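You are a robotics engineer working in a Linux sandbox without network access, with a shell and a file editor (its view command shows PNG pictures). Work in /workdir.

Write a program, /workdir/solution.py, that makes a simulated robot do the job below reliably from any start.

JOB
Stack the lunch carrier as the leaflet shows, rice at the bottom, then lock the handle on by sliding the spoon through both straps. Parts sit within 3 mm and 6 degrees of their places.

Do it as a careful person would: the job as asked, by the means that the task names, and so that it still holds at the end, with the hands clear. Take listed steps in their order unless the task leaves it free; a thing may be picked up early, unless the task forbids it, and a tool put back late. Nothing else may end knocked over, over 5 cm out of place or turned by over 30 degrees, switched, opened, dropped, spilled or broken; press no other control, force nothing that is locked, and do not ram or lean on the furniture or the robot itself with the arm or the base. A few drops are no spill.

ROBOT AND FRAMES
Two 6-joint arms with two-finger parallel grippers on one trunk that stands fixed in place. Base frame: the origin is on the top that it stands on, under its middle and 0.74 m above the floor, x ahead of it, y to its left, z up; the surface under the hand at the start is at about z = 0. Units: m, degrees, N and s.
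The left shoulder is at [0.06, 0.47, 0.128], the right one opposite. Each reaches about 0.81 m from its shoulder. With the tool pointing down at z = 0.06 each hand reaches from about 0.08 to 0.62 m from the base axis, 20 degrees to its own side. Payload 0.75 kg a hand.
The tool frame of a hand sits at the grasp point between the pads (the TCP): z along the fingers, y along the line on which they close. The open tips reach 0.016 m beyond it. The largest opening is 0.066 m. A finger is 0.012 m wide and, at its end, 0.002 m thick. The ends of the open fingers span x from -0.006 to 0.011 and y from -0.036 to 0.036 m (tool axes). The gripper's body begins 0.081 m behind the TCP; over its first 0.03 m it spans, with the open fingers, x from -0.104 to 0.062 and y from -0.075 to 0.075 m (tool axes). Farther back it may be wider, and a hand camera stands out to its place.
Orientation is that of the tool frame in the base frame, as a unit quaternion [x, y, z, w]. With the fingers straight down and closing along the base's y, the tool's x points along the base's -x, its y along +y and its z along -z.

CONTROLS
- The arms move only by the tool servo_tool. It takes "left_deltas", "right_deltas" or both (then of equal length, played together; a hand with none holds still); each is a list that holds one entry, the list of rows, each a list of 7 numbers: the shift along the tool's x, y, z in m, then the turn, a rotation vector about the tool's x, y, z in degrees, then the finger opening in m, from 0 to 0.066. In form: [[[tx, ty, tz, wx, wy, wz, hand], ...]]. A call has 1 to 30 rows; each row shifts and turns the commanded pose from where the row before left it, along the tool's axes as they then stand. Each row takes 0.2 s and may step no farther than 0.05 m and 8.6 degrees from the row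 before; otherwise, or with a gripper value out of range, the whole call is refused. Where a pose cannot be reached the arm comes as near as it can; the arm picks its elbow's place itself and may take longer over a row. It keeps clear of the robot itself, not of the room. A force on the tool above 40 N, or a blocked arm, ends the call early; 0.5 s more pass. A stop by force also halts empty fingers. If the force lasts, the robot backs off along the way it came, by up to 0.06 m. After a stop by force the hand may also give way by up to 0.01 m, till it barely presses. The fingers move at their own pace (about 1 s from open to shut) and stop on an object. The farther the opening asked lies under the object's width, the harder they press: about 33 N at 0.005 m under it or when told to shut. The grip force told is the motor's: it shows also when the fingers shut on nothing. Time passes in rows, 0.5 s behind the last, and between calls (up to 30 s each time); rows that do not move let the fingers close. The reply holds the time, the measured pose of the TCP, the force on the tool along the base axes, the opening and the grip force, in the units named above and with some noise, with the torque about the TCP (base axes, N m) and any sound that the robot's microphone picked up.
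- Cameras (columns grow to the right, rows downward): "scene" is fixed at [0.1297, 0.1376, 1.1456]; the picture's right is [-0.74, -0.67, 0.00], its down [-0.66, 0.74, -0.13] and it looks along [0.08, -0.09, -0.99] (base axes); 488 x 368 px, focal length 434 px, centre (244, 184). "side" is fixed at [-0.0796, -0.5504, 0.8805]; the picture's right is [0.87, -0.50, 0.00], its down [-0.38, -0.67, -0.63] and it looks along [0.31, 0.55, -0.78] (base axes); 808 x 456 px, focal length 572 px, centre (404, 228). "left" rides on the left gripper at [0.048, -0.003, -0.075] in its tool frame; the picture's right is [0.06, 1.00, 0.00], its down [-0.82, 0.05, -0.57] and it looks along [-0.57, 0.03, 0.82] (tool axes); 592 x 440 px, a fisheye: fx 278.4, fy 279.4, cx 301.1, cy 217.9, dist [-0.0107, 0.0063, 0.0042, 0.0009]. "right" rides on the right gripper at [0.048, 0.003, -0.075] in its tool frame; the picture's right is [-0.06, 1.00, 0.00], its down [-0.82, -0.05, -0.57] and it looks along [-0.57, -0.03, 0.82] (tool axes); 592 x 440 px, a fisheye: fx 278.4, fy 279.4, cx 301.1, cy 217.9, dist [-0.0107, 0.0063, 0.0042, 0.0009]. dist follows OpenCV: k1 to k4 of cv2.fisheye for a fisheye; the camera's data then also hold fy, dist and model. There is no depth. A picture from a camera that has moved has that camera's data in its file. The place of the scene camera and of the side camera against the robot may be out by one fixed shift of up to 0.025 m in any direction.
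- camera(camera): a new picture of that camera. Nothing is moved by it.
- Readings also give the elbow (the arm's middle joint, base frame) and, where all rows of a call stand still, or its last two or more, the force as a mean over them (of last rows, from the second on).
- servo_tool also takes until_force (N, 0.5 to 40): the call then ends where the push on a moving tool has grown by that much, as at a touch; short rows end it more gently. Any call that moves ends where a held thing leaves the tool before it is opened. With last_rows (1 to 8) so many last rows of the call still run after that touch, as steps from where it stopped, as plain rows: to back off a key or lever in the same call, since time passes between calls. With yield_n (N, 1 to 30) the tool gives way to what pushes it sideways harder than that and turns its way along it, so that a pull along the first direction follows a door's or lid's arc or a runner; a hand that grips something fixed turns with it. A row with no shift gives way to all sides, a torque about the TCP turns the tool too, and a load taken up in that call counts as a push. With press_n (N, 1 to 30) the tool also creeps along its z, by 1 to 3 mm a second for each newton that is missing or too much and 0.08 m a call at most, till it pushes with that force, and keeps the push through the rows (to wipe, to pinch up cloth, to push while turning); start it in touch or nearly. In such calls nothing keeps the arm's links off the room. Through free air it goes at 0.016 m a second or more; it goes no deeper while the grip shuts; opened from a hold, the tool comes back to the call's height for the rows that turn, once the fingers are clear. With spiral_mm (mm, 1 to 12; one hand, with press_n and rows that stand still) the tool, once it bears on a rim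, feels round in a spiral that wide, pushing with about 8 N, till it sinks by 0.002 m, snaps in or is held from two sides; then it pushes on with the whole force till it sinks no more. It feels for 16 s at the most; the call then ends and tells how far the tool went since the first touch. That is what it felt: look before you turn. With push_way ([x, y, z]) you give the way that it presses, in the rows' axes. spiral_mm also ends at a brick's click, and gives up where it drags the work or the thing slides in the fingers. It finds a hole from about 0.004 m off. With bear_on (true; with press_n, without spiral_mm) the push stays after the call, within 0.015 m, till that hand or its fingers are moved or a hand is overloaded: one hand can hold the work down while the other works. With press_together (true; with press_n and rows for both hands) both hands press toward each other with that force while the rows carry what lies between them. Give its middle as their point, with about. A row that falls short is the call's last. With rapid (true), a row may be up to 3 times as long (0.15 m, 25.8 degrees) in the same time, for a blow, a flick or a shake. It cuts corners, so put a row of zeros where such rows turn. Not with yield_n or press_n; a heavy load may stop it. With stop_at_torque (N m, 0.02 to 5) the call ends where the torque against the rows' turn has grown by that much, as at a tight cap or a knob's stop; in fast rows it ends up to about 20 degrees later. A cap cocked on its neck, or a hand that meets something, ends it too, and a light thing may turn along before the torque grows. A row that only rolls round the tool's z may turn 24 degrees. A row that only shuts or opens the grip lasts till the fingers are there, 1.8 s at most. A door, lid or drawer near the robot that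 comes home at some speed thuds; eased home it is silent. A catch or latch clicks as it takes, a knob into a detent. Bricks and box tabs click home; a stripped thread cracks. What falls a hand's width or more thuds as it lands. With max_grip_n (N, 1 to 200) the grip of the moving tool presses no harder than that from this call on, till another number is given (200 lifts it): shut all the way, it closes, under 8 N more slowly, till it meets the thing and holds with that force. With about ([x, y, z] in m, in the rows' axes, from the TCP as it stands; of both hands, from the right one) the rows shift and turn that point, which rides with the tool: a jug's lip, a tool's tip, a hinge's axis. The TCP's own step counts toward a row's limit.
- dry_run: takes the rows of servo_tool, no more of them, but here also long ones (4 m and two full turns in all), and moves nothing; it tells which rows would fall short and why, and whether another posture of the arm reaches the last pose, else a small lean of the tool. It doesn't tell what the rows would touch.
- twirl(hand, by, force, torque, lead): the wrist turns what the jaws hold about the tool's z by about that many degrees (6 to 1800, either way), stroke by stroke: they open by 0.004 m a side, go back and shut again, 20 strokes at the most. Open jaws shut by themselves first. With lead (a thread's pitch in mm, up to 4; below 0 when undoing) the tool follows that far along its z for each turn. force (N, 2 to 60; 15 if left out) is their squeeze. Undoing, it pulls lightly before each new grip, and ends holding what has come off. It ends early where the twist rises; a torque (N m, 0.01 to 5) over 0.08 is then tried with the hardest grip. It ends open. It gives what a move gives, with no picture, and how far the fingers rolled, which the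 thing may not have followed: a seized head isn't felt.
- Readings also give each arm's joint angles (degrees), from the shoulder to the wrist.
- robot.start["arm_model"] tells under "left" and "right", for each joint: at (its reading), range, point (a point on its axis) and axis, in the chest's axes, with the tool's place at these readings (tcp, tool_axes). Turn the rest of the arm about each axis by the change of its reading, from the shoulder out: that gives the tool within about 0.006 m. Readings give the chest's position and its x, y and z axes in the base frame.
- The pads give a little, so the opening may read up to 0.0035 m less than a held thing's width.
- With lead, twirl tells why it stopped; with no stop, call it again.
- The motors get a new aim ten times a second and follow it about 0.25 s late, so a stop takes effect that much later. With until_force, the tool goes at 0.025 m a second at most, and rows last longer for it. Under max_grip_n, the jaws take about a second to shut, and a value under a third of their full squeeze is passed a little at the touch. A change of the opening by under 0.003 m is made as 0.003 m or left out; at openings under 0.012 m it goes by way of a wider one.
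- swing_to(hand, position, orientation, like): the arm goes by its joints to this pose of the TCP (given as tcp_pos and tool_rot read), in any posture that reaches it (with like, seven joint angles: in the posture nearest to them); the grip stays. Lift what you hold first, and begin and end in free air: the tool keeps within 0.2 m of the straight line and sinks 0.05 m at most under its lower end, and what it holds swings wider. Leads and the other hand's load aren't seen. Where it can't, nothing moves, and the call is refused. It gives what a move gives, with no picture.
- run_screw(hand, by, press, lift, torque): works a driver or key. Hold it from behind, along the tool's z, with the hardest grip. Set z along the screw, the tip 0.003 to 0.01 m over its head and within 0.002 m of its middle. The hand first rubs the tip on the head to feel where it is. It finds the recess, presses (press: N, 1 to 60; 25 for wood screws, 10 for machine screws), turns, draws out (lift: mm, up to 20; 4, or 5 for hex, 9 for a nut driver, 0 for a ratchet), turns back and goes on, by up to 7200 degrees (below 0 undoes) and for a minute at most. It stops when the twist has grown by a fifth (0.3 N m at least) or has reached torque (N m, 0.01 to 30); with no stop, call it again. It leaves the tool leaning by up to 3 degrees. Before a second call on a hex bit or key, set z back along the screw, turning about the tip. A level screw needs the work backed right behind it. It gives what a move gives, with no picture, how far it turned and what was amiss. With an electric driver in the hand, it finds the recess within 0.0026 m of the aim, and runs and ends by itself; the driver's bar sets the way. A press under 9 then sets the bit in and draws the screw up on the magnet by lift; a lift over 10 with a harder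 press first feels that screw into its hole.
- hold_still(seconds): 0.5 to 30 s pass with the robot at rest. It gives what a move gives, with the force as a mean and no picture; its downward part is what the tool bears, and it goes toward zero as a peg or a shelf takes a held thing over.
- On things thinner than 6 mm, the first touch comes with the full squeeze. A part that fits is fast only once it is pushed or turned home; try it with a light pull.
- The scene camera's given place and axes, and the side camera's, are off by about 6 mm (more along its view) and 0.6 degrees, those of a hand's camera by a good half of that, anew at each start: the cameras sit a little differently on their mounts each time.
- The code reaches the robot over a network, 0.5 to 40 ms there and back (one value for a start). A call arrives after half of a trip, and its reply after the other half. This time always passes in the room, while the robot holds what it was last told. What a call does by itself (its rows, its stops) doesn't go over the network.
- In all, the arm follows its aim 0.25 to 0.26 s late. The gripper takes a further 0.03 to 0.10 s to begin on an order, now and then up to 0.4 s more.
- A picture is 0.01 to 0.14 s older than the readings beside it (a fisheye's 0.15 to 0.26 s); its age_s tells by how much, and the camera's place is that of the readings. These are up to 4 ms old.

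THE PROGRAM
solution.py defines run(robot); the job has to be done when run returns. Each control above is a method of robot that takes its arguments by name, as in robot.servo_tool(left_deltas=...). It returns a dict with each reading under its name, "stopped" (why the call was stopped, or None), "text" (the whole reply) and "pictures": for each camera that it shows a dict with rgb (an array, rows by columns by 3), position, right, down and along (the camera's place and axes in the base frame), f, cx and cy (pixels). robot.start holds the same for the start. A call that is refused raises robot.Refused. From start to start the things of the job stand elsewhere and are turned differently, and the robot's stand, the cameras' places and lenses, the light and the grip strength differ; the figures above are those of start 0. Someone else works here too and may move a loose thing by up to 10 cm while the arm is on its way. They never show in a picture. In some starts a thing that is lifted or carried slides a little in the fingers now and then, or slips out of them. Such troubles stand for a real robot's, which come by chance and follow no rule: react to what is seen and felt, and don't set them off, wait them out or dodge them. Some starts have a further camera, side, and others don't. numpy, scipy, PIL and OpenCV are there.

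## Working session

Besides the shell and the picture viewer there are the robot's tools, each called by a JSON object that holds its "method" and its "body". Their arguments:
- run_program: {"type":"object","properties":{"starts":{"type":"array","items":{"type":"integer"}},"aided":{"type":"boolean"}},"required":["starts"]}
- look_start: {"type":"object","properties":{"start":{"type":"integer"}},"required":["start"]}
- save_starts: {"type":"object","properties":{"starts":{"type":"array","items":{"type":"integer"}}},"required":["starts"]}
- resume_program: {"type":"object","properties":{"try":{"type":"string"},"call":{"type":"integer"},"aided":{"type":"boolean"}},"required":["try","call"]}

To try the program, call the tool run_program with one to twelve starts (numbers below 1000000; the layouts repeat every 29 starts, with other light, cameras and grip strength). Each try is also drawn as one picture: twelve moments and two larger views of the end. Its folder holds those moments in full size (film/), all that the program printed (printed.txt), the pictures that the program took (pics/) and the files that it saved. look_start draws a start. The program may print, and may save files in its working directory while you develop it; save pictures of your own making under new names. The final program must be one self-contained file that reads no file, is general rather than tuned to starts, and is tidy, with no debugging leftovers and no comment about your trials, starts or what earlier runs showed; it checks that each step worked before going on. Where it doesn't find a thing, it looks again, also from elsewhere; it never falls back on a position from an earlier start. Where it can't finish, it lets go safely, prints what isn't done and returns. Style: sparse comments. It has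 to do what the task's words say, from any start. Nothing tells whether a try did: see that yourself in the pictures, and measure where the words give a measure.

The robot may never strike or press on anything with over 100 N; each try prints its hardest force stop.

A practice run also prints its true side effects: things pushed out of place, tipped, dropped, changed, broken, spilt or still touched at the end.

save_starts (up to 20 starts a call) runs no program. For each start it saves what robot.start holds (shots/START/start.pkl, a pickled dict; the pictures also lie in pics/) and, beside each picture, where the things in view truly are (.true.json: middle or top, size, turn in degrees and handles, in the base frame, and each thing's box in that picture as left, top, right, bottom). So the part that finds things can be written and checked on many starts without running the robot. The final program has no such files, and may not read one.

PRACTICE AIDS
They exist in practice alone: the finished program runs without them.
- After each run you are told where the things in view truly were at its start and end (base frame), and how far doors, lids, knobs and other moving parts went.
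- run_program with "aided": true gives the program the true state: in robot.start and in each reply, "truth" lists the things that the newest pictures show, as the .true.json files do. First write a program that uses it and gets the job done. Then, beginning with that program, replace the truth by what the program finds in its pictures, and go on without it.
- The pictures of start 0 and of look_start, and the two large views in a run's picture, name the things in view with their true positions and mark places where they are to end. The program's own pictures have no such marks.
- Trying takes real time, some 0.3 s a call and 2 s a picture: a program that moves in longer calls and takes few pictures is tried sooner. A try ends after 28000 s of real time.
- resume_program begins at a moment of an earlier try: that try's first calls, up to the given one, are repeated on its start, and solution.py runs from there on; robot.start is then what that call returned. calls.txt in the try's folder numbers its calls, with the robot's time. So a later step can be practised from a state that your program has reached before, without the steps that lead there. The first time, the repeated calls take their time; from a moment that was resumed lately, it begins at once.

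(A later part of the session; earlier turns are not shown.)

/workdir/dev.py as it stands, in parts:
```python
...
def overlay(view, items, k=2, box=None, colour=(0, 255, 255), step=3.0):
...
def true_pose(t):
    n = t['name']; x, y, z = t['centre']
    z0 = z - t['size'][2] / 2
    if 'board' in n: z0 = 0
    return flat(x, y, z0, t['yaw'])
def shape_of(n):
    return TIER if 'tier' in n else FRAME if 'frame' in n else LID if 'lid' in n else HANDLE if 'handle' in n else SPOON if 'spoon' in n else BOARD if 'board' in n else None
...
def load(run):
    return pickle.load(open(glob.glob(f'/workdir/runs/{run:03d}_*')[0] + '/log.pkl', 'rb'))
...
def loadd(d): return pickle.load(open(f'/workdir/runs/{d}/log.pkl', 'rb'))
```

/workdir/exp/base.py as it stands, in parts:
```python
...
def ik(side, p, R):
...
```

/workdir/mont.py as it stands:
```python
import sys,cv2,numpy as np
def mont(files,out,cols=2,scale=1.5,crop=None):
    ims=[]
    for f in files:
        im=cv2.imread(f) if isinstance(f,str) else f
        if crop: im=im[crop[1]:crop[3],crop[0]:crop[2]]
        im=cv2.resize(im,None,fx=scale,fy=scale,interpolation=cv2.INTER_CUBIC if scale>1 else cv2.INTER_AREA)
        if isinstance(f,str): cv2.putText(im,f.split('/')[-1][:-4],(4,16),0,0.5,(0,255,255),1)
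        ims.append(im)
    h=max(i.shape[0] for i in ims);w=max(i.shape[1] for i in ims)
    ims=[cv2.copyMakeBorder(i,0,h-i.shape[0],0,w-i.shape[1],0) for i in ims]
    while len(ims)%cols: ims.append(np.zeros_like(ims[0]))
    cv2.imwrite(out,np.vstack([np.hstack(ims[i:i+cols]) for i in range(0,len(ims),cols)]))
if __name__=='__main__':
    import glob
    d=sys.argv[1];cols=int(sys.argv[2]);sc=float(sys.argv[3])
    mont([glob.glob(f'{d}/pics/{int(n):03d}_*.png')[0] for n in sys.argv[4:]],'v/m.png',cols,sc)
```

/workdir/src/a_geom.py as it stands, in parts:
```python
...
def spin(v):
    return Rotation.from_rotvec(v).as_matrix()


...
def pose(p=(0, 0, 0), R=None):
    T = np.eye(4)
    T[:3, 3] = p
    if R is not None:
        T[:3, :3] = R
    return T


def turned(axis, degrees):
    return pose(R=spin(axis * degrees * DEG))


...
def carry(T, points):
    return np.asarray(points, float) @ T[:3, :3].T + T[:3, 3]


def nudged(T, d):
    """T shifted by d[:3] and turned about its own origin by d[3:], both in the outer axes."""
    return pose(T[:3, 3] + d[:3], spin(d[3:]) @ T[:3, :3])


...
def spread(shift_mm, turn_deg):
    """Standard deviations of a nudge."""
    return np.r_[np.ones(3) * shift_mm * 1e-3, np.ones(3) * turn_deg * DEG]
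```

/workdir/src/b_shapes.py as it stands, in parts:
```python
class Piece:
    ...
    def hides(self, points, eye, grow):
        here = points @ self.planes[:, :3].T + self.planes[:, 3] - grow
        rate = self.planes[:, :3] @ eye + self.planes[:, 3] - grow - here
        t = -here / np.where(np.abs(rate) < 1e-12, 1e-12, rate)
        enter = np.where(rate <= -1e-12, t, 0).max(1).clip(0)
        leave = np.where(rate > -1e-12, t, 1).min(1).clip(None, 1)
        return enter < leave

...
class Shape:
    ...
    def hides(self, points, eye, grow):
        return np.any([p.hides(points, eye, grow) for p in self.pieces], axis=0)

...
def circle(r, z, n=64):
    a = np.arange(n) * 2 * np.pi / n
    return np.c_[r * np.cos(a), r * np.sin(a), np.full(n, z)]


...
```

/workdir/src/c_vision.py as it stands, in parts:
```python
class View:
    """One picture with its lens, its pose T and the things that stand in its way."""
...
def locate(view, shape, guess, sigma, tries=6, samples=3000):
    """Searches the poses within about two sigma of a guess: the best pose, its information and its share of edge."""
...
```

View /workdir/v/a.png

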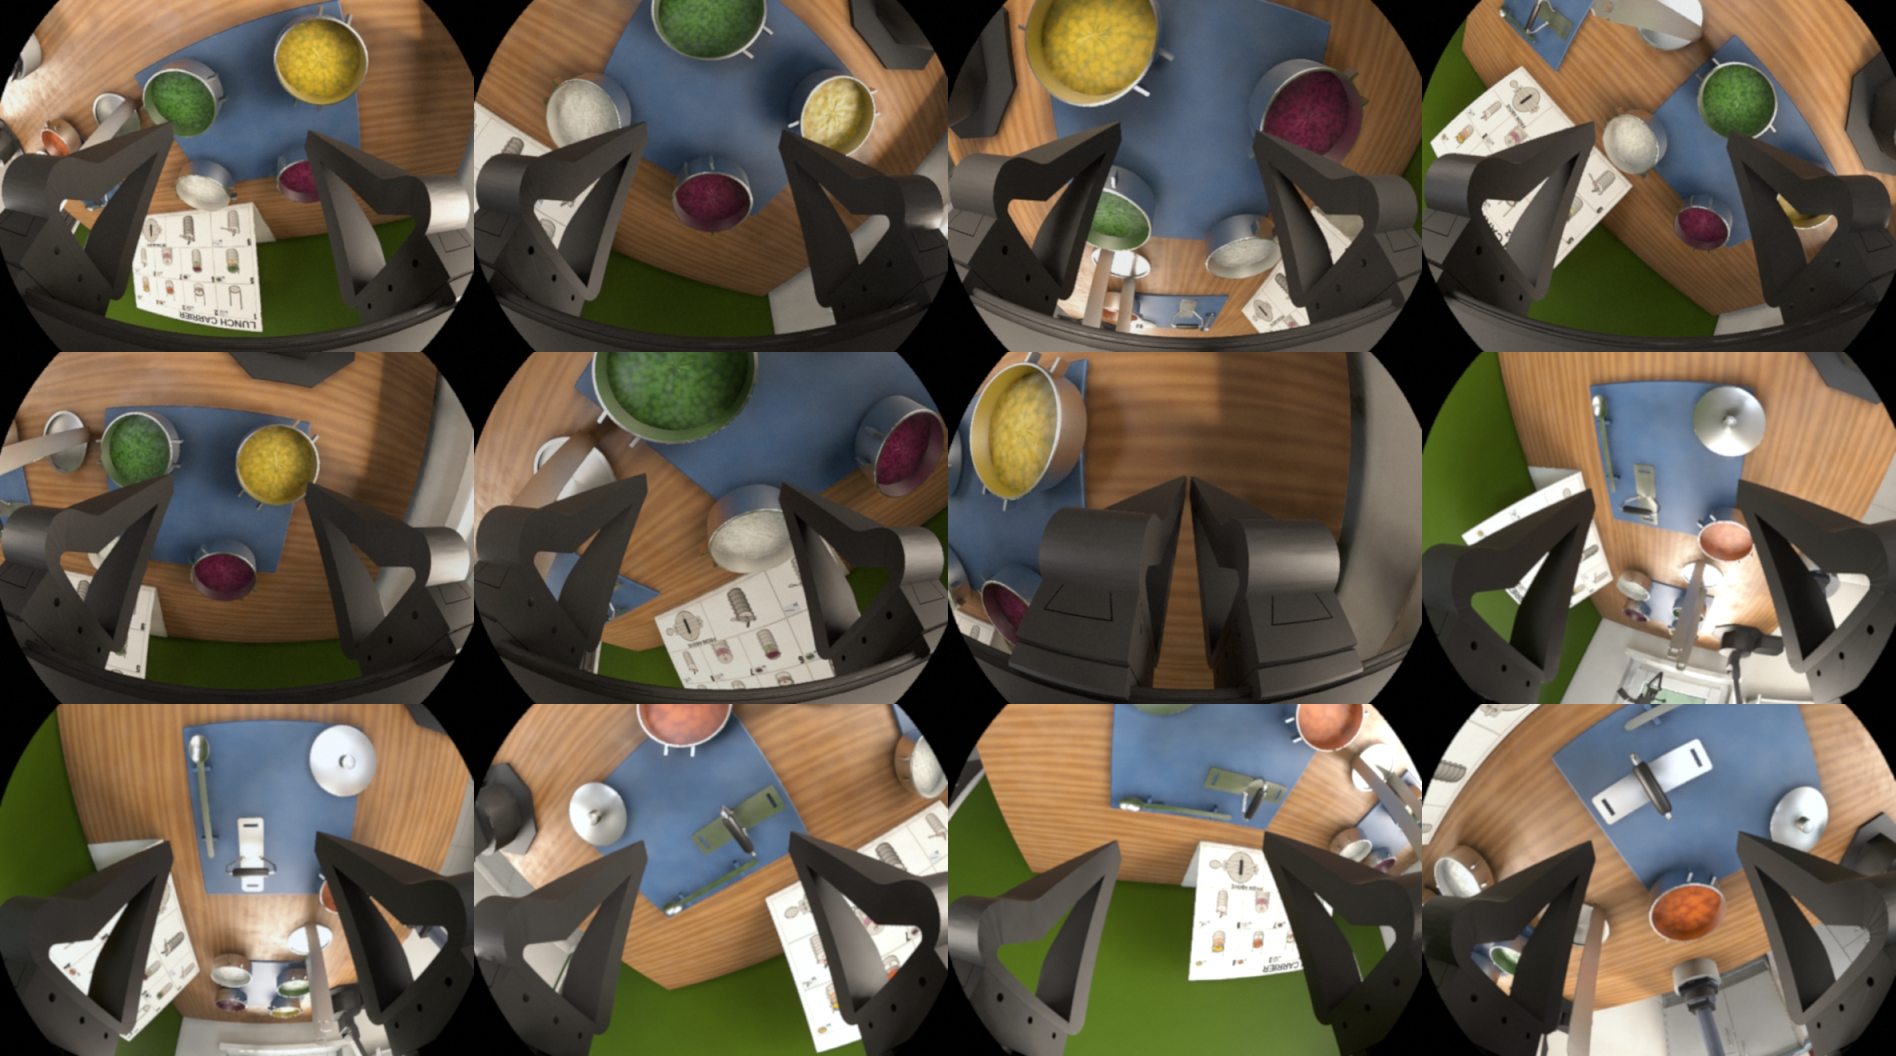

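```bash
cd /workdir; cat > t3.py <<'E'
from dev import *
class Group:
    def __init__(s, items): s.items = items
    def outline(s, eye, step):
        out=[]
        for i,(sh,T) in enumerate(s.items):
            P,t,w=sh.outline(carry(inv(T),eye),step)
            P=carry(T,P); t=t@T[:3,:3].T; k=np.ones(len(P),bool)
            for j,(sh2,T2) in enumerate(s.items):
                if j!=i: k&=~sh2.hides(carry(inv(T2),P),carry(inv(T2),eye),0)
            out.append(np.c_[P,t,w][k])
        o=np.vstack(out); return o[:,:3],o[:,3:6],o[:,6]
if __name__=='__main__':
  res={}
  for run in sys.argv[1:]:
    L=loadd(run)
    for cam in ('left','right'):
        LL=[l for l in L if l['cam']==cam and l['tag']=='cal']
        st=np.array([l['pic']['rgb'].astype(np.float32) for l in LL])
        hi=np.percentile(st.max(3),70,axis=0); sat=np.percentile((st.max(3)-st.min(3)),80,axis=0)
        m=((sat<22)).astype(np.uint8); m=cv2.morphologyEx(m,cv2.MORPH_OPEN,np.ones((3,3))); m[:140]=0
        m=cv2.dilate(m,np.ones((7,7)))
        m[330:]=1
        ims=[]
        for l in LL:
            v=View(l['pic']); v.clear[m>0]=0
            C=pose(v.T[:3,3]+v.T[:3,2]*0.15)
            tr=[t for t in l['reply']['truth'] if shape_of(t['name']) is not None and t['tilt']<1 and 'board' not in t['name'] and 'spoon' not in t['name']]
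            g=Group([(shape_of(t['name']),inv(C)@true_pose(t)) for t in tr])
            T,I,s=locate(v,g,C,spread(9,2.2),tries=8,samples=6000)
            # world moved by T C^-1 in reported frame -> true camera
            cam_true=C@inv(T)@v.T
            d=gap(cam_true,v.T)
            sd=np.sqrt(np.diag(np.linalg.inv(I+np.eye(6))))
            res.setdefault((run,cam),[]).append(dict(rep=v.T,true=cam_true,I=I,C=C,share=s,q=l['last'][cam+'_joint angles'],tcp=l['last'][cam+'_tcp_pos'],rot=l['last'][cam+'_tool_rot'],F=l['last'][cam+'_wrist_force'],tq=l['last'][cam+'_ft_torque'],stopped=l['last']['stopped']))
            print(run[4:],cam[0],np.array(l['last'][cam+'_joint angles']).round().astype(int),(d[:3]*1000).round(1),(d[3:]/DEG).round(1),round(s,2),(sd[:3]*1000).round(1).max(),(sd[3:]/DEG).round(2).max())
            ims.append(overlay(v,[(g,T)],1))
        mont(ims[:12],f'v/{run}{cam}.png',4,0.8)
    pickle.dump({k:v for k,v in res.items() if k[0]==run},open(f'v/{run}.pkl','wb'))
E
time python t3.py 006_start11
```

```text
start11 l [  8 -39   0 125   9  85 -18] [-0.7  3.9  6.4] [-2.1 -0.1 -1.2] 0.4 0.3 0.08
start11 l [ 31 -17   0 104   3  82 -17] [-2.   6.5  7. ] [-1.9  1.  -1.2] 0.45 0.3 0.09
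start11 l [ 46 -18   0 126  -6  59  20] [-3.3  5.8  7.3] [-1.2  1.4 -0.6] 0.39 0.1 0.06
start11 l [ 39 -36   0 140  -7  66 125] [-2.6 -1.4  8.2] [-1.2  1.7  0. ] 0.44 0.3 0.11
start11 l [ 35  -1   0 106  -3  72  61] [-2.5  3.   8.9] [-1.5  1.3 -0.3] 0.41 0.2 0.09
start11 l [ 28  -8   0 106  -2  83  59] [-2.3  2.1  9. ] [-1.9  0.7 -0.6] 0.47 0.2 0.1
start11 l [ 23 -19   0 112  -3  82 -24] [-0.6  3.3  7.4] [-1.9  0.9 -1. ] 0.45 0.3 0.11
start11 l [  9  -9   0 103   1  85 -50] [-0.2  2.9  7.5] [-2.2  0.2 -0.8] 0.42 0.3 0.11
start11 l [ 12   2   0  82   3 105 -58] [1.9 4.2 5.6] [-2.6  0.2 -1.2] 0.45 0.3 0.11
start11 l [  22  -34    0  136   19   60 -114] [1.8 5.6 7.6] [-1.6  0.4 -0.3] 0.5 0.2 0.09
start11 l [ 10  -9   0 120  -1  68 -78] [1.7 2.  7. ] [-2.1  0.8 -0.3] 0.41 0.1 0.08
start11 l [ 40   9   0  78   0  93 -31] [1.8 6.8 5.6] [-1.8  1.5 -1.2] 0.42 0.3 0.09
start11 l [ 36   5   0  92   0  88 -57] [4.  2.9 7. ] [-1.9  1.8 -0.4] 0.46 0.2 0.11
start11 l [ 40 -22   0 113   4  82   0] [-0.9  4.7  6.6] [-1.6  1.  -1.2] 0.39 0.2 0.07
start11 l [ 21  16   0  65  -4 110 -28] [1.9 5.  6.5] [-2.5  1.1 -1.4] 0.48 0.4 0.11
start11 l [ 40 -25   0 109   7  75  77] [-5.2  5.2  7.7] [-1.2  0.7 -1.3] 0.4 0.2 0.06
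start11 l [ 36   4   0  78   0 102  32] [-2.4  4.5  8.9] [-1.9  1.1 -1.2] 0.45 0.3 0.1
start11 l [ 16 -37   0 125  27  74 -64] [1.2 6.  8.1] [-1.8  0.1 -0.6] 0.44 0.3 0.08
start11 l [ 35 -12   0 112   2  78 -31] [-0.   4.   7.8] [-2.   1.2 -0.6] 0.5 0.2 0.1
start11 l [ 38  -3   0 115  10  58  55] [ 0.5  5.5 10.3] [-1.4  1.4 -0.2] 0.46 0.1 0.08
start11 l [ 15 -25   0 113  -1  99  17] [-2.2  0.3  8. ] [-2.3  0.4 -0.8] 0.44 0.3 0.11
start11 l [ 13 -14   0 113   1  90 -76] [3.3 1.1 7. ] [-2.3  1.1 -0.6] 0.46 0.2 0.1
start11 l [ 30 -16   0 108   4 100 -45] [2.6 2.9 6.1] [-2.4  1.1 -0.9] 0.5 0.3 0.09
start11 l [ 35   9   0  85   1  92 -68] [2.9 4.4 5.2] [-2.1  1.8 -0.8] 0.48 0.2 0.1
start11 l [ 42 -16   0 106   1  94  37] [-1.3  3.5  8.7] [-1.7  1.3 -1.2] 0.43 0.2 0.06
start11 l [ 41  -8   0 119  -5  58  -5] [-2.2  5.5  8.2] [-1.   1.3 -0.1] 0.4 0.1 0.07
start11 r [ 40  12   0  79   3  81 -19] [-1.8  3.6 -3. ] [-0.4 -2.   0.5] 0.51 0.4 0.11
start11 r [39 17  0 63 -1 97 66] [-3.7  1.6 -6.4] [ 0.2 -2.4  0.7] 0.71 2.2 0.67
start11 r [ 34  27   0  46   2 114  75] [-0.1  2.  -8.1] [ 0.  -1.5  0.2] 0.72 2.3 0.7
start11 r [ 37  27   0  46   0 109 -19] [-1.5  4.  -4.3] [-0.5 -1.8 -0.1] 0.51 0.6 0.14
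start11 r [ 42 -33   0 112  -5  84 -51] [4.4 1.7 0.1] [ 0.1 -1.6  0.1] 0.4 0.7 0.16
start11 r [ 54  12   0  63   0 107 -58] [-3.8  4.2 -3.3] [ 0.3 -2.2  0. ] 0.53 0.4 0.11
start11 r [ 29   3   0 101   2  74 -71] [ 0.6  2.7 -2.4] [-0.4 -2.   1. ] 0.44 0.5 0.2
start11 r [60 15  0 85 -8 67 20] [-3.   4.  -2.8] [ 0.7 -1.8  1. ] 0.47 0.2 0.07
start11 r [ 50  20   0  71  -2  97 -40] [-3.4  5.1 -3.4] [-0.  -2.2  0.4] 0.55 0.4 0.17
start11 r [ 34   3   0  77  -1  98 -56] [-0.2  3.2 -3. ] [-0.5 -2.2  0.3] 0.53 0.8 0.2
start11 r [ 61  -6   0  97   5  63 -32] [-1.7  5.4  0.1] [ 0.5 -1.9  0.5] 0.45 0.2 0.07
start11 r [ 34   2   0 104   0  61  48] [-3.2  3.7 -1.4] [-0.9 -2.1  1.1] 0.64 1.1 0.59
start11 r [ 49  -6   0 100  -1  74  43] [-2.7  3.8 -4.1] [ 0.2 -2.4  0.6] 0.44 0.4 0.12
start11 r [ 38 -36   0 122  13  68  43] [-0.5  2.2 -3.2] [-0.1 -2.2 -0. ] 0.41 0.4 0.09
start11 r [ 55  23   0  54   1 106  88] [-6.9  2.1 -6.1] [ 0.7 -2.6  0.1] 0.51 0.6 0.19
start11 r [42  9  0 98  7 55 31] [-4.5  4.4 -3.6] [-0.7 -2.6  0.7] 0.45 0.4 0.22
start11 r [ 33 -17   0 113  11  58 -16] [ 1.1  2.6 -1.7] [-0.6 -2.   0.5] 0.45 0.6 0.13
start11 r [53 13  0 93  4 49 67] [-6.9  4.1 -3.8] [ 0.3 -2.6  0.8] 0.4 0.3 0.23
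start11 r [ 48  28   0  68   0  90 -48] [-0.9  6.1 -3.7] [-0.2 -1.5  0.6] 0.49 0.3 0.16
start11 r [ 52 -22   0 108 -11  77  37] [ 0.4  3.3 -1.4] [ 0.2 -2.   0.8] 0.41 0.8 0.13
start11 r [ 43 -24   0 109   7  73 -43] [ 1.2  2.5 -0.1] [-0.1 -1.9  0.2] 0.38 0.5 0.09
start11 r [38  9  0 89  1 88 61] [-4.9  2.1 -6.1] [-0.4 -2.8  0.9] 0.61 0.7 0.32
start11 r [ 52   4   0 100  -2  73  -8] [-1.8  4.4 -2.6] [ 0.1 -2.1  0.9] 0.46 0.3 0.12
start11 r [ 39   7   0  98   0  72 -36] [ 1.8  3.4 -3.9] [-0.3 -1.5  1.2] 0.55 0.3 0.17
start11 r [  48   29    0   54   -1  103 -106] [-1.8  3.2 -3.6] [ 0.5 -1.7  0.3] 0.47 0.3 0.11
start11 r [ 46  -7   0 109 -14  59 -30] [ 2.6  3.5 -0.9] [ 0.4 -1.4  1.4] 0.47 0.4 0.15
real	1m7.295s
user	1m12.080s
sys	0m0.621s
```

```bash
cd /workdir; (python t3.py 006_start12 > v/o12.txt &  python t3.py 006_start27 > v/o27.txt; wait); tail -3 v/o12.txt v/o27.txt; python - <<'E'
import pickle
s=pickle.load(open('/workdir/shots/0/start.pkl','rb'))
import pprint; pprint.pprint(s['arm_model'],width=200,compact=True)
E
```

```text
{'left': {'at': [53.3, 25.71, 0.0, 47.39, -0.04, 107.72, 53.03],
          'axis': [[0.0, 0.0, -1.0], [0.8018, 0.5976, 0.0], [0.0, 0.0, 0.0], [0.8018, 0.5976, 0.0], [-0.5718, 0.7672, -0.2907], [0.8016, 0.5978, 0.0007], [0.008, -0.0119, 0.9999]],
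          'point': [[0.06, 0.47, -0.048], [0.06, 0.47, 0.0], [0.06, 0.47, 0.0], [0.1698, 0.3226, 0.2445], [0.2842, 0.1692, 0.3026], [0.3414, 0.0925, 0.3317], [0.3405, 0.0937, 0.227]],
          'range': [[-175.0, 175.0], [-104.0, 70.0], [0.0, 0.0], [2.0, 178.0], [-175.0, 175.0], [-105.0, 126.0], [-175.0, 175.0]],
          'slides': [False, False, False, False, False, False, False],
          'tcp': [0.3399, 0.0949, 0.132],
          'tool_axes': [[-1.0, 0.0036, 0.0073], [0.0037, 0.9999, 0.0119], [-0.0072, 0.0119, -0.9999]]},
 'right': {'at': [-0.17, -3.69, 0.0, 89.02, 0.11, 95.63, -0.19],
           'axis': [[0.0, 0.0, 1.0], [0.003, 1.0, 0.0], [0.0, 0.0, 0.0], [0.003, 1.0, 0.0], [0.9967, -0.003, 0.0813], [0.0028, 1.0, 0.002], [-0.0168, 0.002, -0.9999]],
           'point': [[0.06, -0.47, -0.048], [0.06, -0.47, 0.0], [0.06, -0.47, 0.0], [0.1001, -0.4701, 0.3032], [0.2995, -0.4707, 0.3195], [0.3991, -0.471, 0.3276], [0.3974, -0.4708, 0.2229]],
           'range': [[-175.0, 175.0], [-104.0, 70.0], [0.0, 0.0], [2.0, 178.0], [-175.0, 175.0], [-105.0, 126.0], [-175.0, 175.0]],
           'slides': [False, False, False, False, False, False, False],
           'tcp': [0.3958, -0.4706, 0.1279],
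           'tool_axes': [[-0.9999, 0.0002, 0.016], [0.0003, 1.0, 0.002], [-0.016, 0.002, -0.9999]]}}tail: option used in invalid context -- 3
```

```bash
cd /workdir; cat > t4.py <<'E'
from dev import *
from scipy.optimize import least_squares
SH = {'left': np.array([0.06, 0.47, 0.128]), 'right': np.array([0.06, -0.47, 0.128])}
TOOL = pose((0.1997,0,0), spin(EY*90*DEG).T @ np.diag([-1.,1,-1]))
def chain(side,q):
    s=-1 if side=='left' else 1
    T0=pose(SH[side])@turned(EZ,s*q[0]); T1=T0@turned(EY,q[1]); T2=T1@pose((.06,0,.3))@turned(EY,q[2]-90)
    T3=T2@turned(EX,s*q[3]); T4=T3@pose((.3,0,0))@turned(EY,q[4]); T5=T4@turned(EX,s*q[5])
    return [T0,T1,T2,T3,T4,T5,T5@TOOL]
def torques(side,q):
    C=chain(side,q); s=-1 if side=='left' else 1
    masses=[(1,0.8,(.02,0,.2)),(2,.35,(.1,0,0)),(3,.45,(.25,0,0)),(4,.15,(.04,0,0)),(5,.6,(.1,0,0.01))]
    ax=[s*EZ,EY,EY,s*EX,EY,s*EX]
    tau=np.zeros(6)
    for j in range(6):
        a=C[j][:3,:3]@ax[j]
        for k,m,c in masses:
            if k>=j: tau[j]+=np.cross(carry(C[k],c)-C[j][:3,3],[0,0,-9.81*m])@a
    return tau
if __name__=='__main__':
  for run in ('006_start11','006_start12','006_start27'):
    res=pickle.load(open(f'v/{run}.pkl','rb'))
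    for (r,side),L in res.items():
        L=[l for l in L if l['share']>0.33 and np.sqrt(np.diag(np.linalg.inv(l['I']+np.eye(6))))[3:].max()<0.25*DEG]
        Q=[np.delete(l['q'],2) for l in L]
        mounts=[inv(chain(side,q)[-1])@l['rep'] for q,l in zip(Q,L)]
        TAU=[torques(side,q) for q in Q]
        def model(x,i):
            q=Q[i]+x[:6]+x[12:18]*TAU[i]
            return nudged(pose(SH[side]),np.r_[x[18:21]*1e-3,x[21:23]*DEG,0])@pose(-SH[side])@chain(side,q)[-1]@nudged(mounts[i],np.r_[x[6:9]*1e-3,x[9:12]*DEG])
        def resid(x,prior):
            out=[]
            for i,l in enumerate(L):
                M=model(x,i); 
                e=gap(l['true']@inv(M)@l['C'],l['C']); out.append(np.r_[e[:3]*1e3/0.7,e[3:]/DEG/0.25])
            return np.r_[np.concatenate(out),x/prior]
        for name,pr in (('off+mount',np.r_[[2]*5,1e-3,[3]*3,[1]*3,[1e-4]*6,[1e-4]*5]),('+flex',np.r_[[2]*5,1e-3,[3]*3,[1]*3,[1]*6,[1e-4]*5]),('+base',np.r_[[2]*5,1e-3,[3]*3,[1]*3,[1]*6,[3]*3,1,1])):
            x=least_squares(resid,np.zeros(23),args=(pr,),loss='soft_l1',f_scale=2).x
            E=resid(x,pr)[:-23].reshape(-1,6)*np.r_[[.7]*3,[.25]*3]
            print(run[4:],side,len(L),name,'rms',np.sqrt((E**2).mean(0)).round(2),'off',x[:5].round(1),'mnt',x[6:12].round(1),'flex',x[13:17].round(2),'base',x[18:].round(1))
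E
python t4.py
```

```text
start11 left 26 off+mount rms [0.89 0.72 0.72 0.11 0.24 0.18] off [-1.  -0.1  0.3  2.2 -0. ] mnt [ 1.9  3.1 -9.   0.1 -0.2  2. ] flex [ 0.  0.  0. -0.] base [ 0.  0. -0.  0. -0.]
start11 left 26 +flex rms [0.91 0.68 0.69 0.11 0.24 0.18] off [-1.  -0.2 -0.1  2.2  0. ] mnt [ 1.8  3.1 -8.7  0.1 -0.2  2. ] flex [0.02 0.11 0.43 0.01] base [ 0.  0. -0.  0. -0.]
start11 left 26 +base rms [0.68 0.69 0.67 0.1  0.23 0.18] off [-0.7 -0.3  0.2  2.4  0.1] mnt [ 1.8  2.5 -7.8  0.1 -0.2  1.7] flex [ 0.03  0.03  0.71 -0.08] base [ 1.8  2.4  0.6  0.1 -0.1]
start11 right 22 off+mount rms [0.72 0.98 1.31 0.29 0.3  0.11] off [ 1.2 -0.   0.1 -1.7 -1.3] mnt [ 1.2 -0.1  2.3 -0.1 -0.3  0.7] flex [ 0. -0.  0. -0.] base [-0. -0.  0. -0. -0.]
start11 right 22 +flex rms [0.66 0.91 0.59 0.3  0.3  0.11] off [ 1.2 -0.4  3.4 -1.7 -1.4] mnt [ 0.9 -0.3  2.8 -0.1 -0.2  0.8] flex [ 0.04 -0.87  0.9   0.5 ] base [-0. -0.  0. -0. -0.]
start11 right 22 +base rms [0.66 0.64 0.54 0.27 0.28 0.11] off [ 0.9  0.6  1.5 -1.7 -1.4] mnt [ 0.6 -0.8  2.6 -0.1 -0.1  0.5] flex [-0.03 -0.51  0.36  0.34] base [-4.4 -1.3  0.4  0.   0.1]
start12 left 26 off+mount rms [1.23 1.02 0.67 0.29 0.24 0.46] off [-2.  -0.3  0.4  4.8  0. ] mnt [-1.4  3.2 -6.3  0.3  0.  -1.7] flex [ 0. -0.  0. -0.] base [ 0.  0. -0. -0.  0.]
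start12 left 26 +flex rms [1.15 0.99 0.59 0.26 0.24 0.45] off [-2.  -0.5  0.2  4.9  0.2] mnt [-1.6  3.3 -5.7  0.3  0.  -1.7] flex [ 0.02  0.05  1.02 -0.59] base [ 0.  0. -0. -0.  0.]
start12 left 26 +base rms [0.81 0.83 0.6  0.23 0.21 0.46] off [-1.4 -0.2  0.2  4.8  0.1] mnt [-1.2  2.8 -4.9  0.3 -0.  -2.2] flex [ 0.02  0.03  1.02 -0.4 ] base [ 1.4  3.1  0.6 -0.2 -0.1]
start12 right 25 off+mount rms [0.64 0.84 1.08 0.18 0.11 0.09] off [-0.4 -0.3  0.2  1.7 -0.6] mnt [ 4.2  3.4 -5.6 -0.  -0.   2.6] flex [ 0. -0.  0. -0.] base [-0. -0. -0.  0.  0.]
start12 right 25 +flex rms [0.61 0.77 0.88 0.17 0.14 0.09] off [-0.4 -0.6  0.2  1.7 -0.5] mnt [ 4.1  3.2 -4.9 -0.  -0.   2.6] flex [ 0.05 -0.01  0.88 -0.02] base [-0. -0. -0.  0.  0.]
start12 right 25 +base rms [0.37 0.44 0.63 0.17 0.1  0.09] off [-0.4  0.4 -0.7  1.5 -0.6] mnt [ 3.5  3.1 -4.7  0.   0.   2.5] flex [-0.01  0.08  0.42 -0.11] base [-3.7 -2.1  0.9  0.3  0.2]
start27 left 26 off+mount rms [1.38 1.16 3.07 0.37 0.29 0.34] off [-2.5 -0.9  0.8  6.2 -0.8] mnt [ 0.8 -3.1 -4.5  0.4 -0.3 -1. ] flex [ 0. -0. -0.  0.] base [-0.  0. -0. -0.  0.]
start27 left 26 +flex rms [1.48 1.07 3.07 0.36 0.3  0.34] off [-2.5 -1.4  3.   6.1 -0.9] mnt [ 0.7 -3.  -4.8  0.4 -0.2 -1.1] flex [ 0.11 -0.58 -0.63  0.76] base [-0.  0. -0. -0.  0.]
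start27 left 26 +base rms [0.59 0.69 2.93 0.38 0.22 0.31] off [-1.9 -1.  -0.2  5.9 -1.3] mnt [ 0.2 -4.  -2.9  0.2 -0.2 -1.6] flex [ 0.04  0.14 -0.    0.07] base [-2.5  5.1  3.1 -0.1  0.8]
start27 right 23 off+mount rms [0.76 0.69 0.98 0.17 0.15 0.11] off [-1.2 -0.5  0.2  2.9  0.1] mnt [ 1.2 -0.8  0.7 -0.4  0.2 -1.1] flex [-0.  0.  0.  0.] base [ 0. -0. -0.  0.  0.]
start27 right 23 +flex rms [0.79 0.62 0.96 0.16 0.16 0.11] off [-1.2 -0.6 -0.2  2.9  0.2] mnt [ 1.1 -0.8  1.3 -0.4  0.2 -1. ] flex [0.01 0.09 0.8  0.12] base [ 0. -0. -0.  0.  0.]
start27 right 23 +base rms [0.35 0.45 0.68 0.14 0.15 0.09] off [-0.8 -0.4 -1.   2.6  0.3] mnt [ 0.6  0.1  1.1 -0.2  0.2 -0.7] flex [-0.    0.19  0.36 -0.14] base [-0.3 -2.3 -0.5  0.2  0.5]
```

```bash
cd /workdir; head -c 900 runs/006_start12/printed.txt; cat > t5.py <<'E'
from t4 import *
import re
exec(open('exp/base.py').read().split('class Rig')[0])
for run in ('006_start11','006_start12','006_start27'):
  for side in ('left','right'):
    rows=[];prev=None
    for line in open(f'runs/{run}/printed.txt'):
        if line.startswith('STOP'): prev=None; skip=True; continue
        if not line.startswith(side[0]+' t='): continue
        A=[np.array([float(x) for x in re.split('[ ,]+',a.strip()) if x]) for a in re.findall(r'\[([^\]]*)\]',line)]
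        q=np.delete(A[4],2); M=chain(side,q)[-1]
        p=M[:3,3]-A[1]/1000; R=spin(-A[2]*DEG)@M[:3,:3]
        qc=np.delete(ik(side,p,R),2)
        if np.abs(M[:3,3]-A[1]/1000-A[0]).max()>0.003: prev=None; continue
        if prev is not None: rows.append((q-qc,q-prev,torques(side,q)))
        prev=q
    E,D,TAU=(np.array(x) for x in zip(*rows))
    s=''
    for j in range(6):
        k=(np.abs(D[:,j])>4)&(np.abs(E[:,j])<5)
        X=np.c_[np.sign(D[k,j]),np.ones(k.sum())] if j in (0,5) else np.c_[np.sign(D[k,j]),TAU[k,j]]
        c=np.linalg.lstsq(X,E[k,j],rcond=None)[0]; r=E[k,j]-X@c
        s+=f' | j{j} {c[0]:.2f} {c[1]:.2f} ±{np.median(np.abs(r))*1.5:.2f}'
    print(run[4:],side,len(E),s)
    if run=='006_start12' and side=='right': print(np.c_[E,D].round(1))
E
python t5.py
```

```text
l t=1.0 cmd [0.3342 0.1304 0.2945] err [ 1.8 -1.  -4. ] [0.2 0.7 0.1] F [4.2, -4.7, 4.2] op 0.066 0.1 q [53.7, 15.3, 0.0, 57.9, -6.2, 102.6, 52.3]
l t=3.0 cmd [0.3  0.33 0.27] err [ 2.5 -0.9 -0.2] [-0.4 -0.2  0.3] F [3.0, -2.6, 1.9] op 0.066 0.1 q [29.9, -14.8, 0.0, 97.9, 0.3, 96.5, 0.2]
r t=4.7 cmd [ 0.33 -0.33  0.25] err [ 1.1  0.2 -2.2] [-0.1  0.6 -0.3] F [4.7, 2.0, 2.4] op 0.066 0.0 q [27.4, -9.8, 0.0, 97.1, 0.1, 93.3, -2.4]
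l t=7.7 cmd [0.2381 0.2229 0.2348] err [0.  0.5 4. ] [-0.5 -0.5  0.1] F [0.3, -0.2, 2.9] op 0.066 0.0 q [56.9, -18.4, 0.0, 108.1, -4.2, 78.2, 112.2]
STOPPED stopped in row 11 (left hand): the arm was blocked (upper arm on something outside); the commanded pose is now the measured one
l t=10.3 cmd [0.2466 0.4381 0.1574] err [ -9.1 -66.4  15.2] [-12.5   5.2  22.6] F [-0.9, -0.2, -1.3] op 0.066 0.1 q [48.9, -35.2, 0.0, 134.6, -20.9, 75.7, 45.2]
l t=14.2 cmd [0.3697 start11 left 34  | j0 -0.33 3.05 ±1.44 | j1 -1.05 0.79 ±1.13 | j2 -0.26 -0.06 ±0.29 | j3 0.08 3.12 ±0.56 | j4 -0.35 -2.35 ±0.42 | j5 -0.33 0.16 ±0.77
start11 right 33  | j0 -0.06 -0.18 ±0.08 | j1 -0.58 0.16 ±0.18 | j2 -0.13 -0.12 ±0.32 | j3 0.05 2.13 ±0.24 | j4 0.12 1.56 ±0.50 | j5 -0.16 -0.04 ±0.17
start12 left 32  | j0 1.00 -0.18 ±1.36 | j1 -1.27 0.40 ±2.31 | j2 -0.26 0.02 ±0.56 | j3 -0.66 -17.41 ±2.74 | j4 0.08 3.99 ±2.34 | j5 0.30 -0.14 ±0.74
start12 right 33  | j0 -0.17 -0.09 ±0.11 | j1 -0.58 0.17 ±0.22 | j2 -0.36 -0.04 ±0.30 | j3 -0.11 0.94 ±0.22 | j4 -0.14 0.66 ±0.27 | j5 -0.20 0.06 ±0.25
[[ -0.4   1.1  -1.    0.3   0.7  -0.5  27.5  25.8 -48.5 -22.2  19.1  63.6]
 [  0.1   1.1  -0.2  -0.    0.1   0.4 -35.8 -33.2  55.4  19.4 -23.9   2.5]
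 [ -0.2   0.4   0.3   0.2  -0.2   0.   13.    7.8 -15.6  -6.4  24.   39.5]
 [ -0.2   0.9  -0.3   0.2   0.1   0.1  13.4 -18.8  20.3  -5.4 -25.4  43.9]
 [  0.1   0.3   0.2  -0.3   0.    0.4  -2.2  49.  -60.4   3.6  38.4  -3.9]
 [ -0.3   1.8  -1.    0.3   0.7   0.1   8.9 -17.6  18.7  -5.6  -9.4 -47.8]
 [  0.1   0.3  -0.5  -0.2   0.2   0.2  -6.7   1.6   2.8   7.9  -5.7  14.2]
 [ -0.2   1.6  -0.7  -0.4   0.4   0.1   8.4 -13.7  23.5   4.2 -25.3 -86. ]
 [  0.1   1.2  -0.6  -0.4   0.2   0.1 -11.6 -10.6  26.5  20.  -10.5  73.9]
 [ -0.3   0.1   0.5   0.1  -0.3   0.    4.8   7.1 -15.5 -26.9  16.4  39.2]
 [  0.    1.1   0.5  -0.1  -0.3   0.3  -6.3  -5.3   0.5  10.    4.3 -87.8]
 [ -0.2   1.2  -0.5   0.2   0.2  -0.5   2.4  -9.1   9.1  -7.3  -9.9  10.6]
 [  0.    0.7  -0.4   0.2   0.4   0.3  -7.2  44.3 -60.   -1.   39.  -12.8]
 [ -0.5   1.3  -0.7   0.6   0.4  -0.8  13.8 -37.2  66.1  -5.8 -59.9 106.9]
 [ -0.4   0.6   0.    0.2   0.1   0.2  10.4  39.6 -70.9   2.7  67.3 -80. ]
 [ -0.1   1.6  -0.7  -0.1   0.6   0.2 -15.3 -26.3  54.4  -0.8 -50.  -14.9]
 [  0.1   0.5   0.2  -0.2   0.1   0.2 -16.   15.6 -17.9  17.6   1.8  33. ]
 [  0.1   0.2   0.4  -0.1  -0.3   0.4  32.9  13.3 -26.  -17.8  37.  -14.9]
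 [  0.4   0.7  -0.2  -0.6   0.1   0.7 -23.4 -56.6  71.    3.9 -54.7 -35. ]
 [ -0.2   0.3   0.3   0.   -0.2   0.3   3.3  35.2 -59.8  -0.2  59.2  -6.8]
 [ -0.1   1.6  -0.6  -0.1   0.3  -0.2  -9.9  -2.6  14.2   0.9 -21.4  15.1]
 [ -0.2   0.5   0.1   0.2   0.5  -0.4  18.5  18.2 -11.5  -6.7 -18.1 115.9]
 [  0.1   0.1   0.5  -0.3  -0.4   0.  -16.2   0.2 -18.    5.3  35.9  27. ]
 [ -0.2   1.6  -0.6  -0.1   0.3   0.1   7.6 -23.4  48.6  -8.8 -44.5 -80.2]
 [ -0.4   0.4  -0.6   0.4   0.3  -0.2  15.8   0.5   4.1  -7.6  -6.2 100.7]
 [  0.    0.2   0.5   0.3  -0.4   0.1 -32.9  -6.9 -17.9  16.7  45.6 -99.5]
 [  0.2   0.2  -0.1   0.5  -0.1   0.2 -43.5   9.9  19.4  -3.9 -15.1 -12.1]
 [  0.2   0.2  -0.1   0.5  -0.1   0.2   0.    0.    0.    0.    0.    0. ]
 [  0.2   0.3  -0.2   0.4   0.1   0.2   0.    0.    0.   -0.2   0.    0. ]
 [  0.2   0.3  -0.1   0.2  -0.    0.1   0.    0.    0.   -0.1   0.    0. ]
 [  0.2   0.2  -0.    0.3  -0.2   0.1   0.    0.    0.    0.   -0.2   0. ]
 [  0.2   0.3   0.    0.2  -0.1   0.1   0.    0.1   0.    0.    0.2   0. ]
 [ -0.3   0.8   0.9   0.3  -0.4   0.    8.7 -21.   -8.4   4.2  16.2   7.5]]
start27 left 34  | j0 -0.95 0.96 ±2.69 | j1 -0.12 0.12 ±0.00 | j2 2.14 -0.48 ±1.34 | j3 -1.12 -13.93 ±2.03 | j4 3.51 58.51 ±0.00 | j5 0.18 1.02 ±1.61
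start27 right 33  | j0 -0.12 -0.10 ±0.15 | j1 -0.56 0.18 ±0.28 | j2 -0.19 -0.11 ±0.38 | j3 -0.22 -1.43 ±0.26 | j4 -0.10 1.12 ±0.29 | j5 -0.22 0.04 ±0.22
```

```bash
cd /workdir
cat > t6.py <<'E'
from dev import *
L=[l for l in loadd('006_start27') if l['tag']=='open' and l['cam']=='right']
def zoom(rgb,box,k):
    x0,y0,x1,y1=box
    im=(255*(rgb[y0:y1,x0:x1,::-1]/255.)**0.55).astype(np.uint8)
    im=cv2.resize(im,None,fx=k,fy=k,interpolation=cv2.INTER_CUBIC)
    for x in range((x0+19)//20*20,x1,20):
        cv2.putText(im,str(x),(int((x-x0+.5)*k)-12,10),0,.38,(0,255,255))
        for y in range((y0+19)//20*20,y1,20): cv2.circle(im,(int((x-x0+.5)*k),int((y-y0+.5)*k)),1,(0,255,255),-1)
    for y in range((y0+19)//20*20,y1,20): cv2.putText(im,str(y),(0,int((y-y0+.5)*k)+4),0,.38,(0,255,255))
    return im
print([l['last']['right_opening'] for l in L])
mont([zoom(L[i]['pic']['rgb'],(0,135,592,440),3) for i in (0,4)],'v/a.png',1,1)
E
python t6.py
```

```text
[0.066, 0.05, 0.035, 0.02, 0.002]
```

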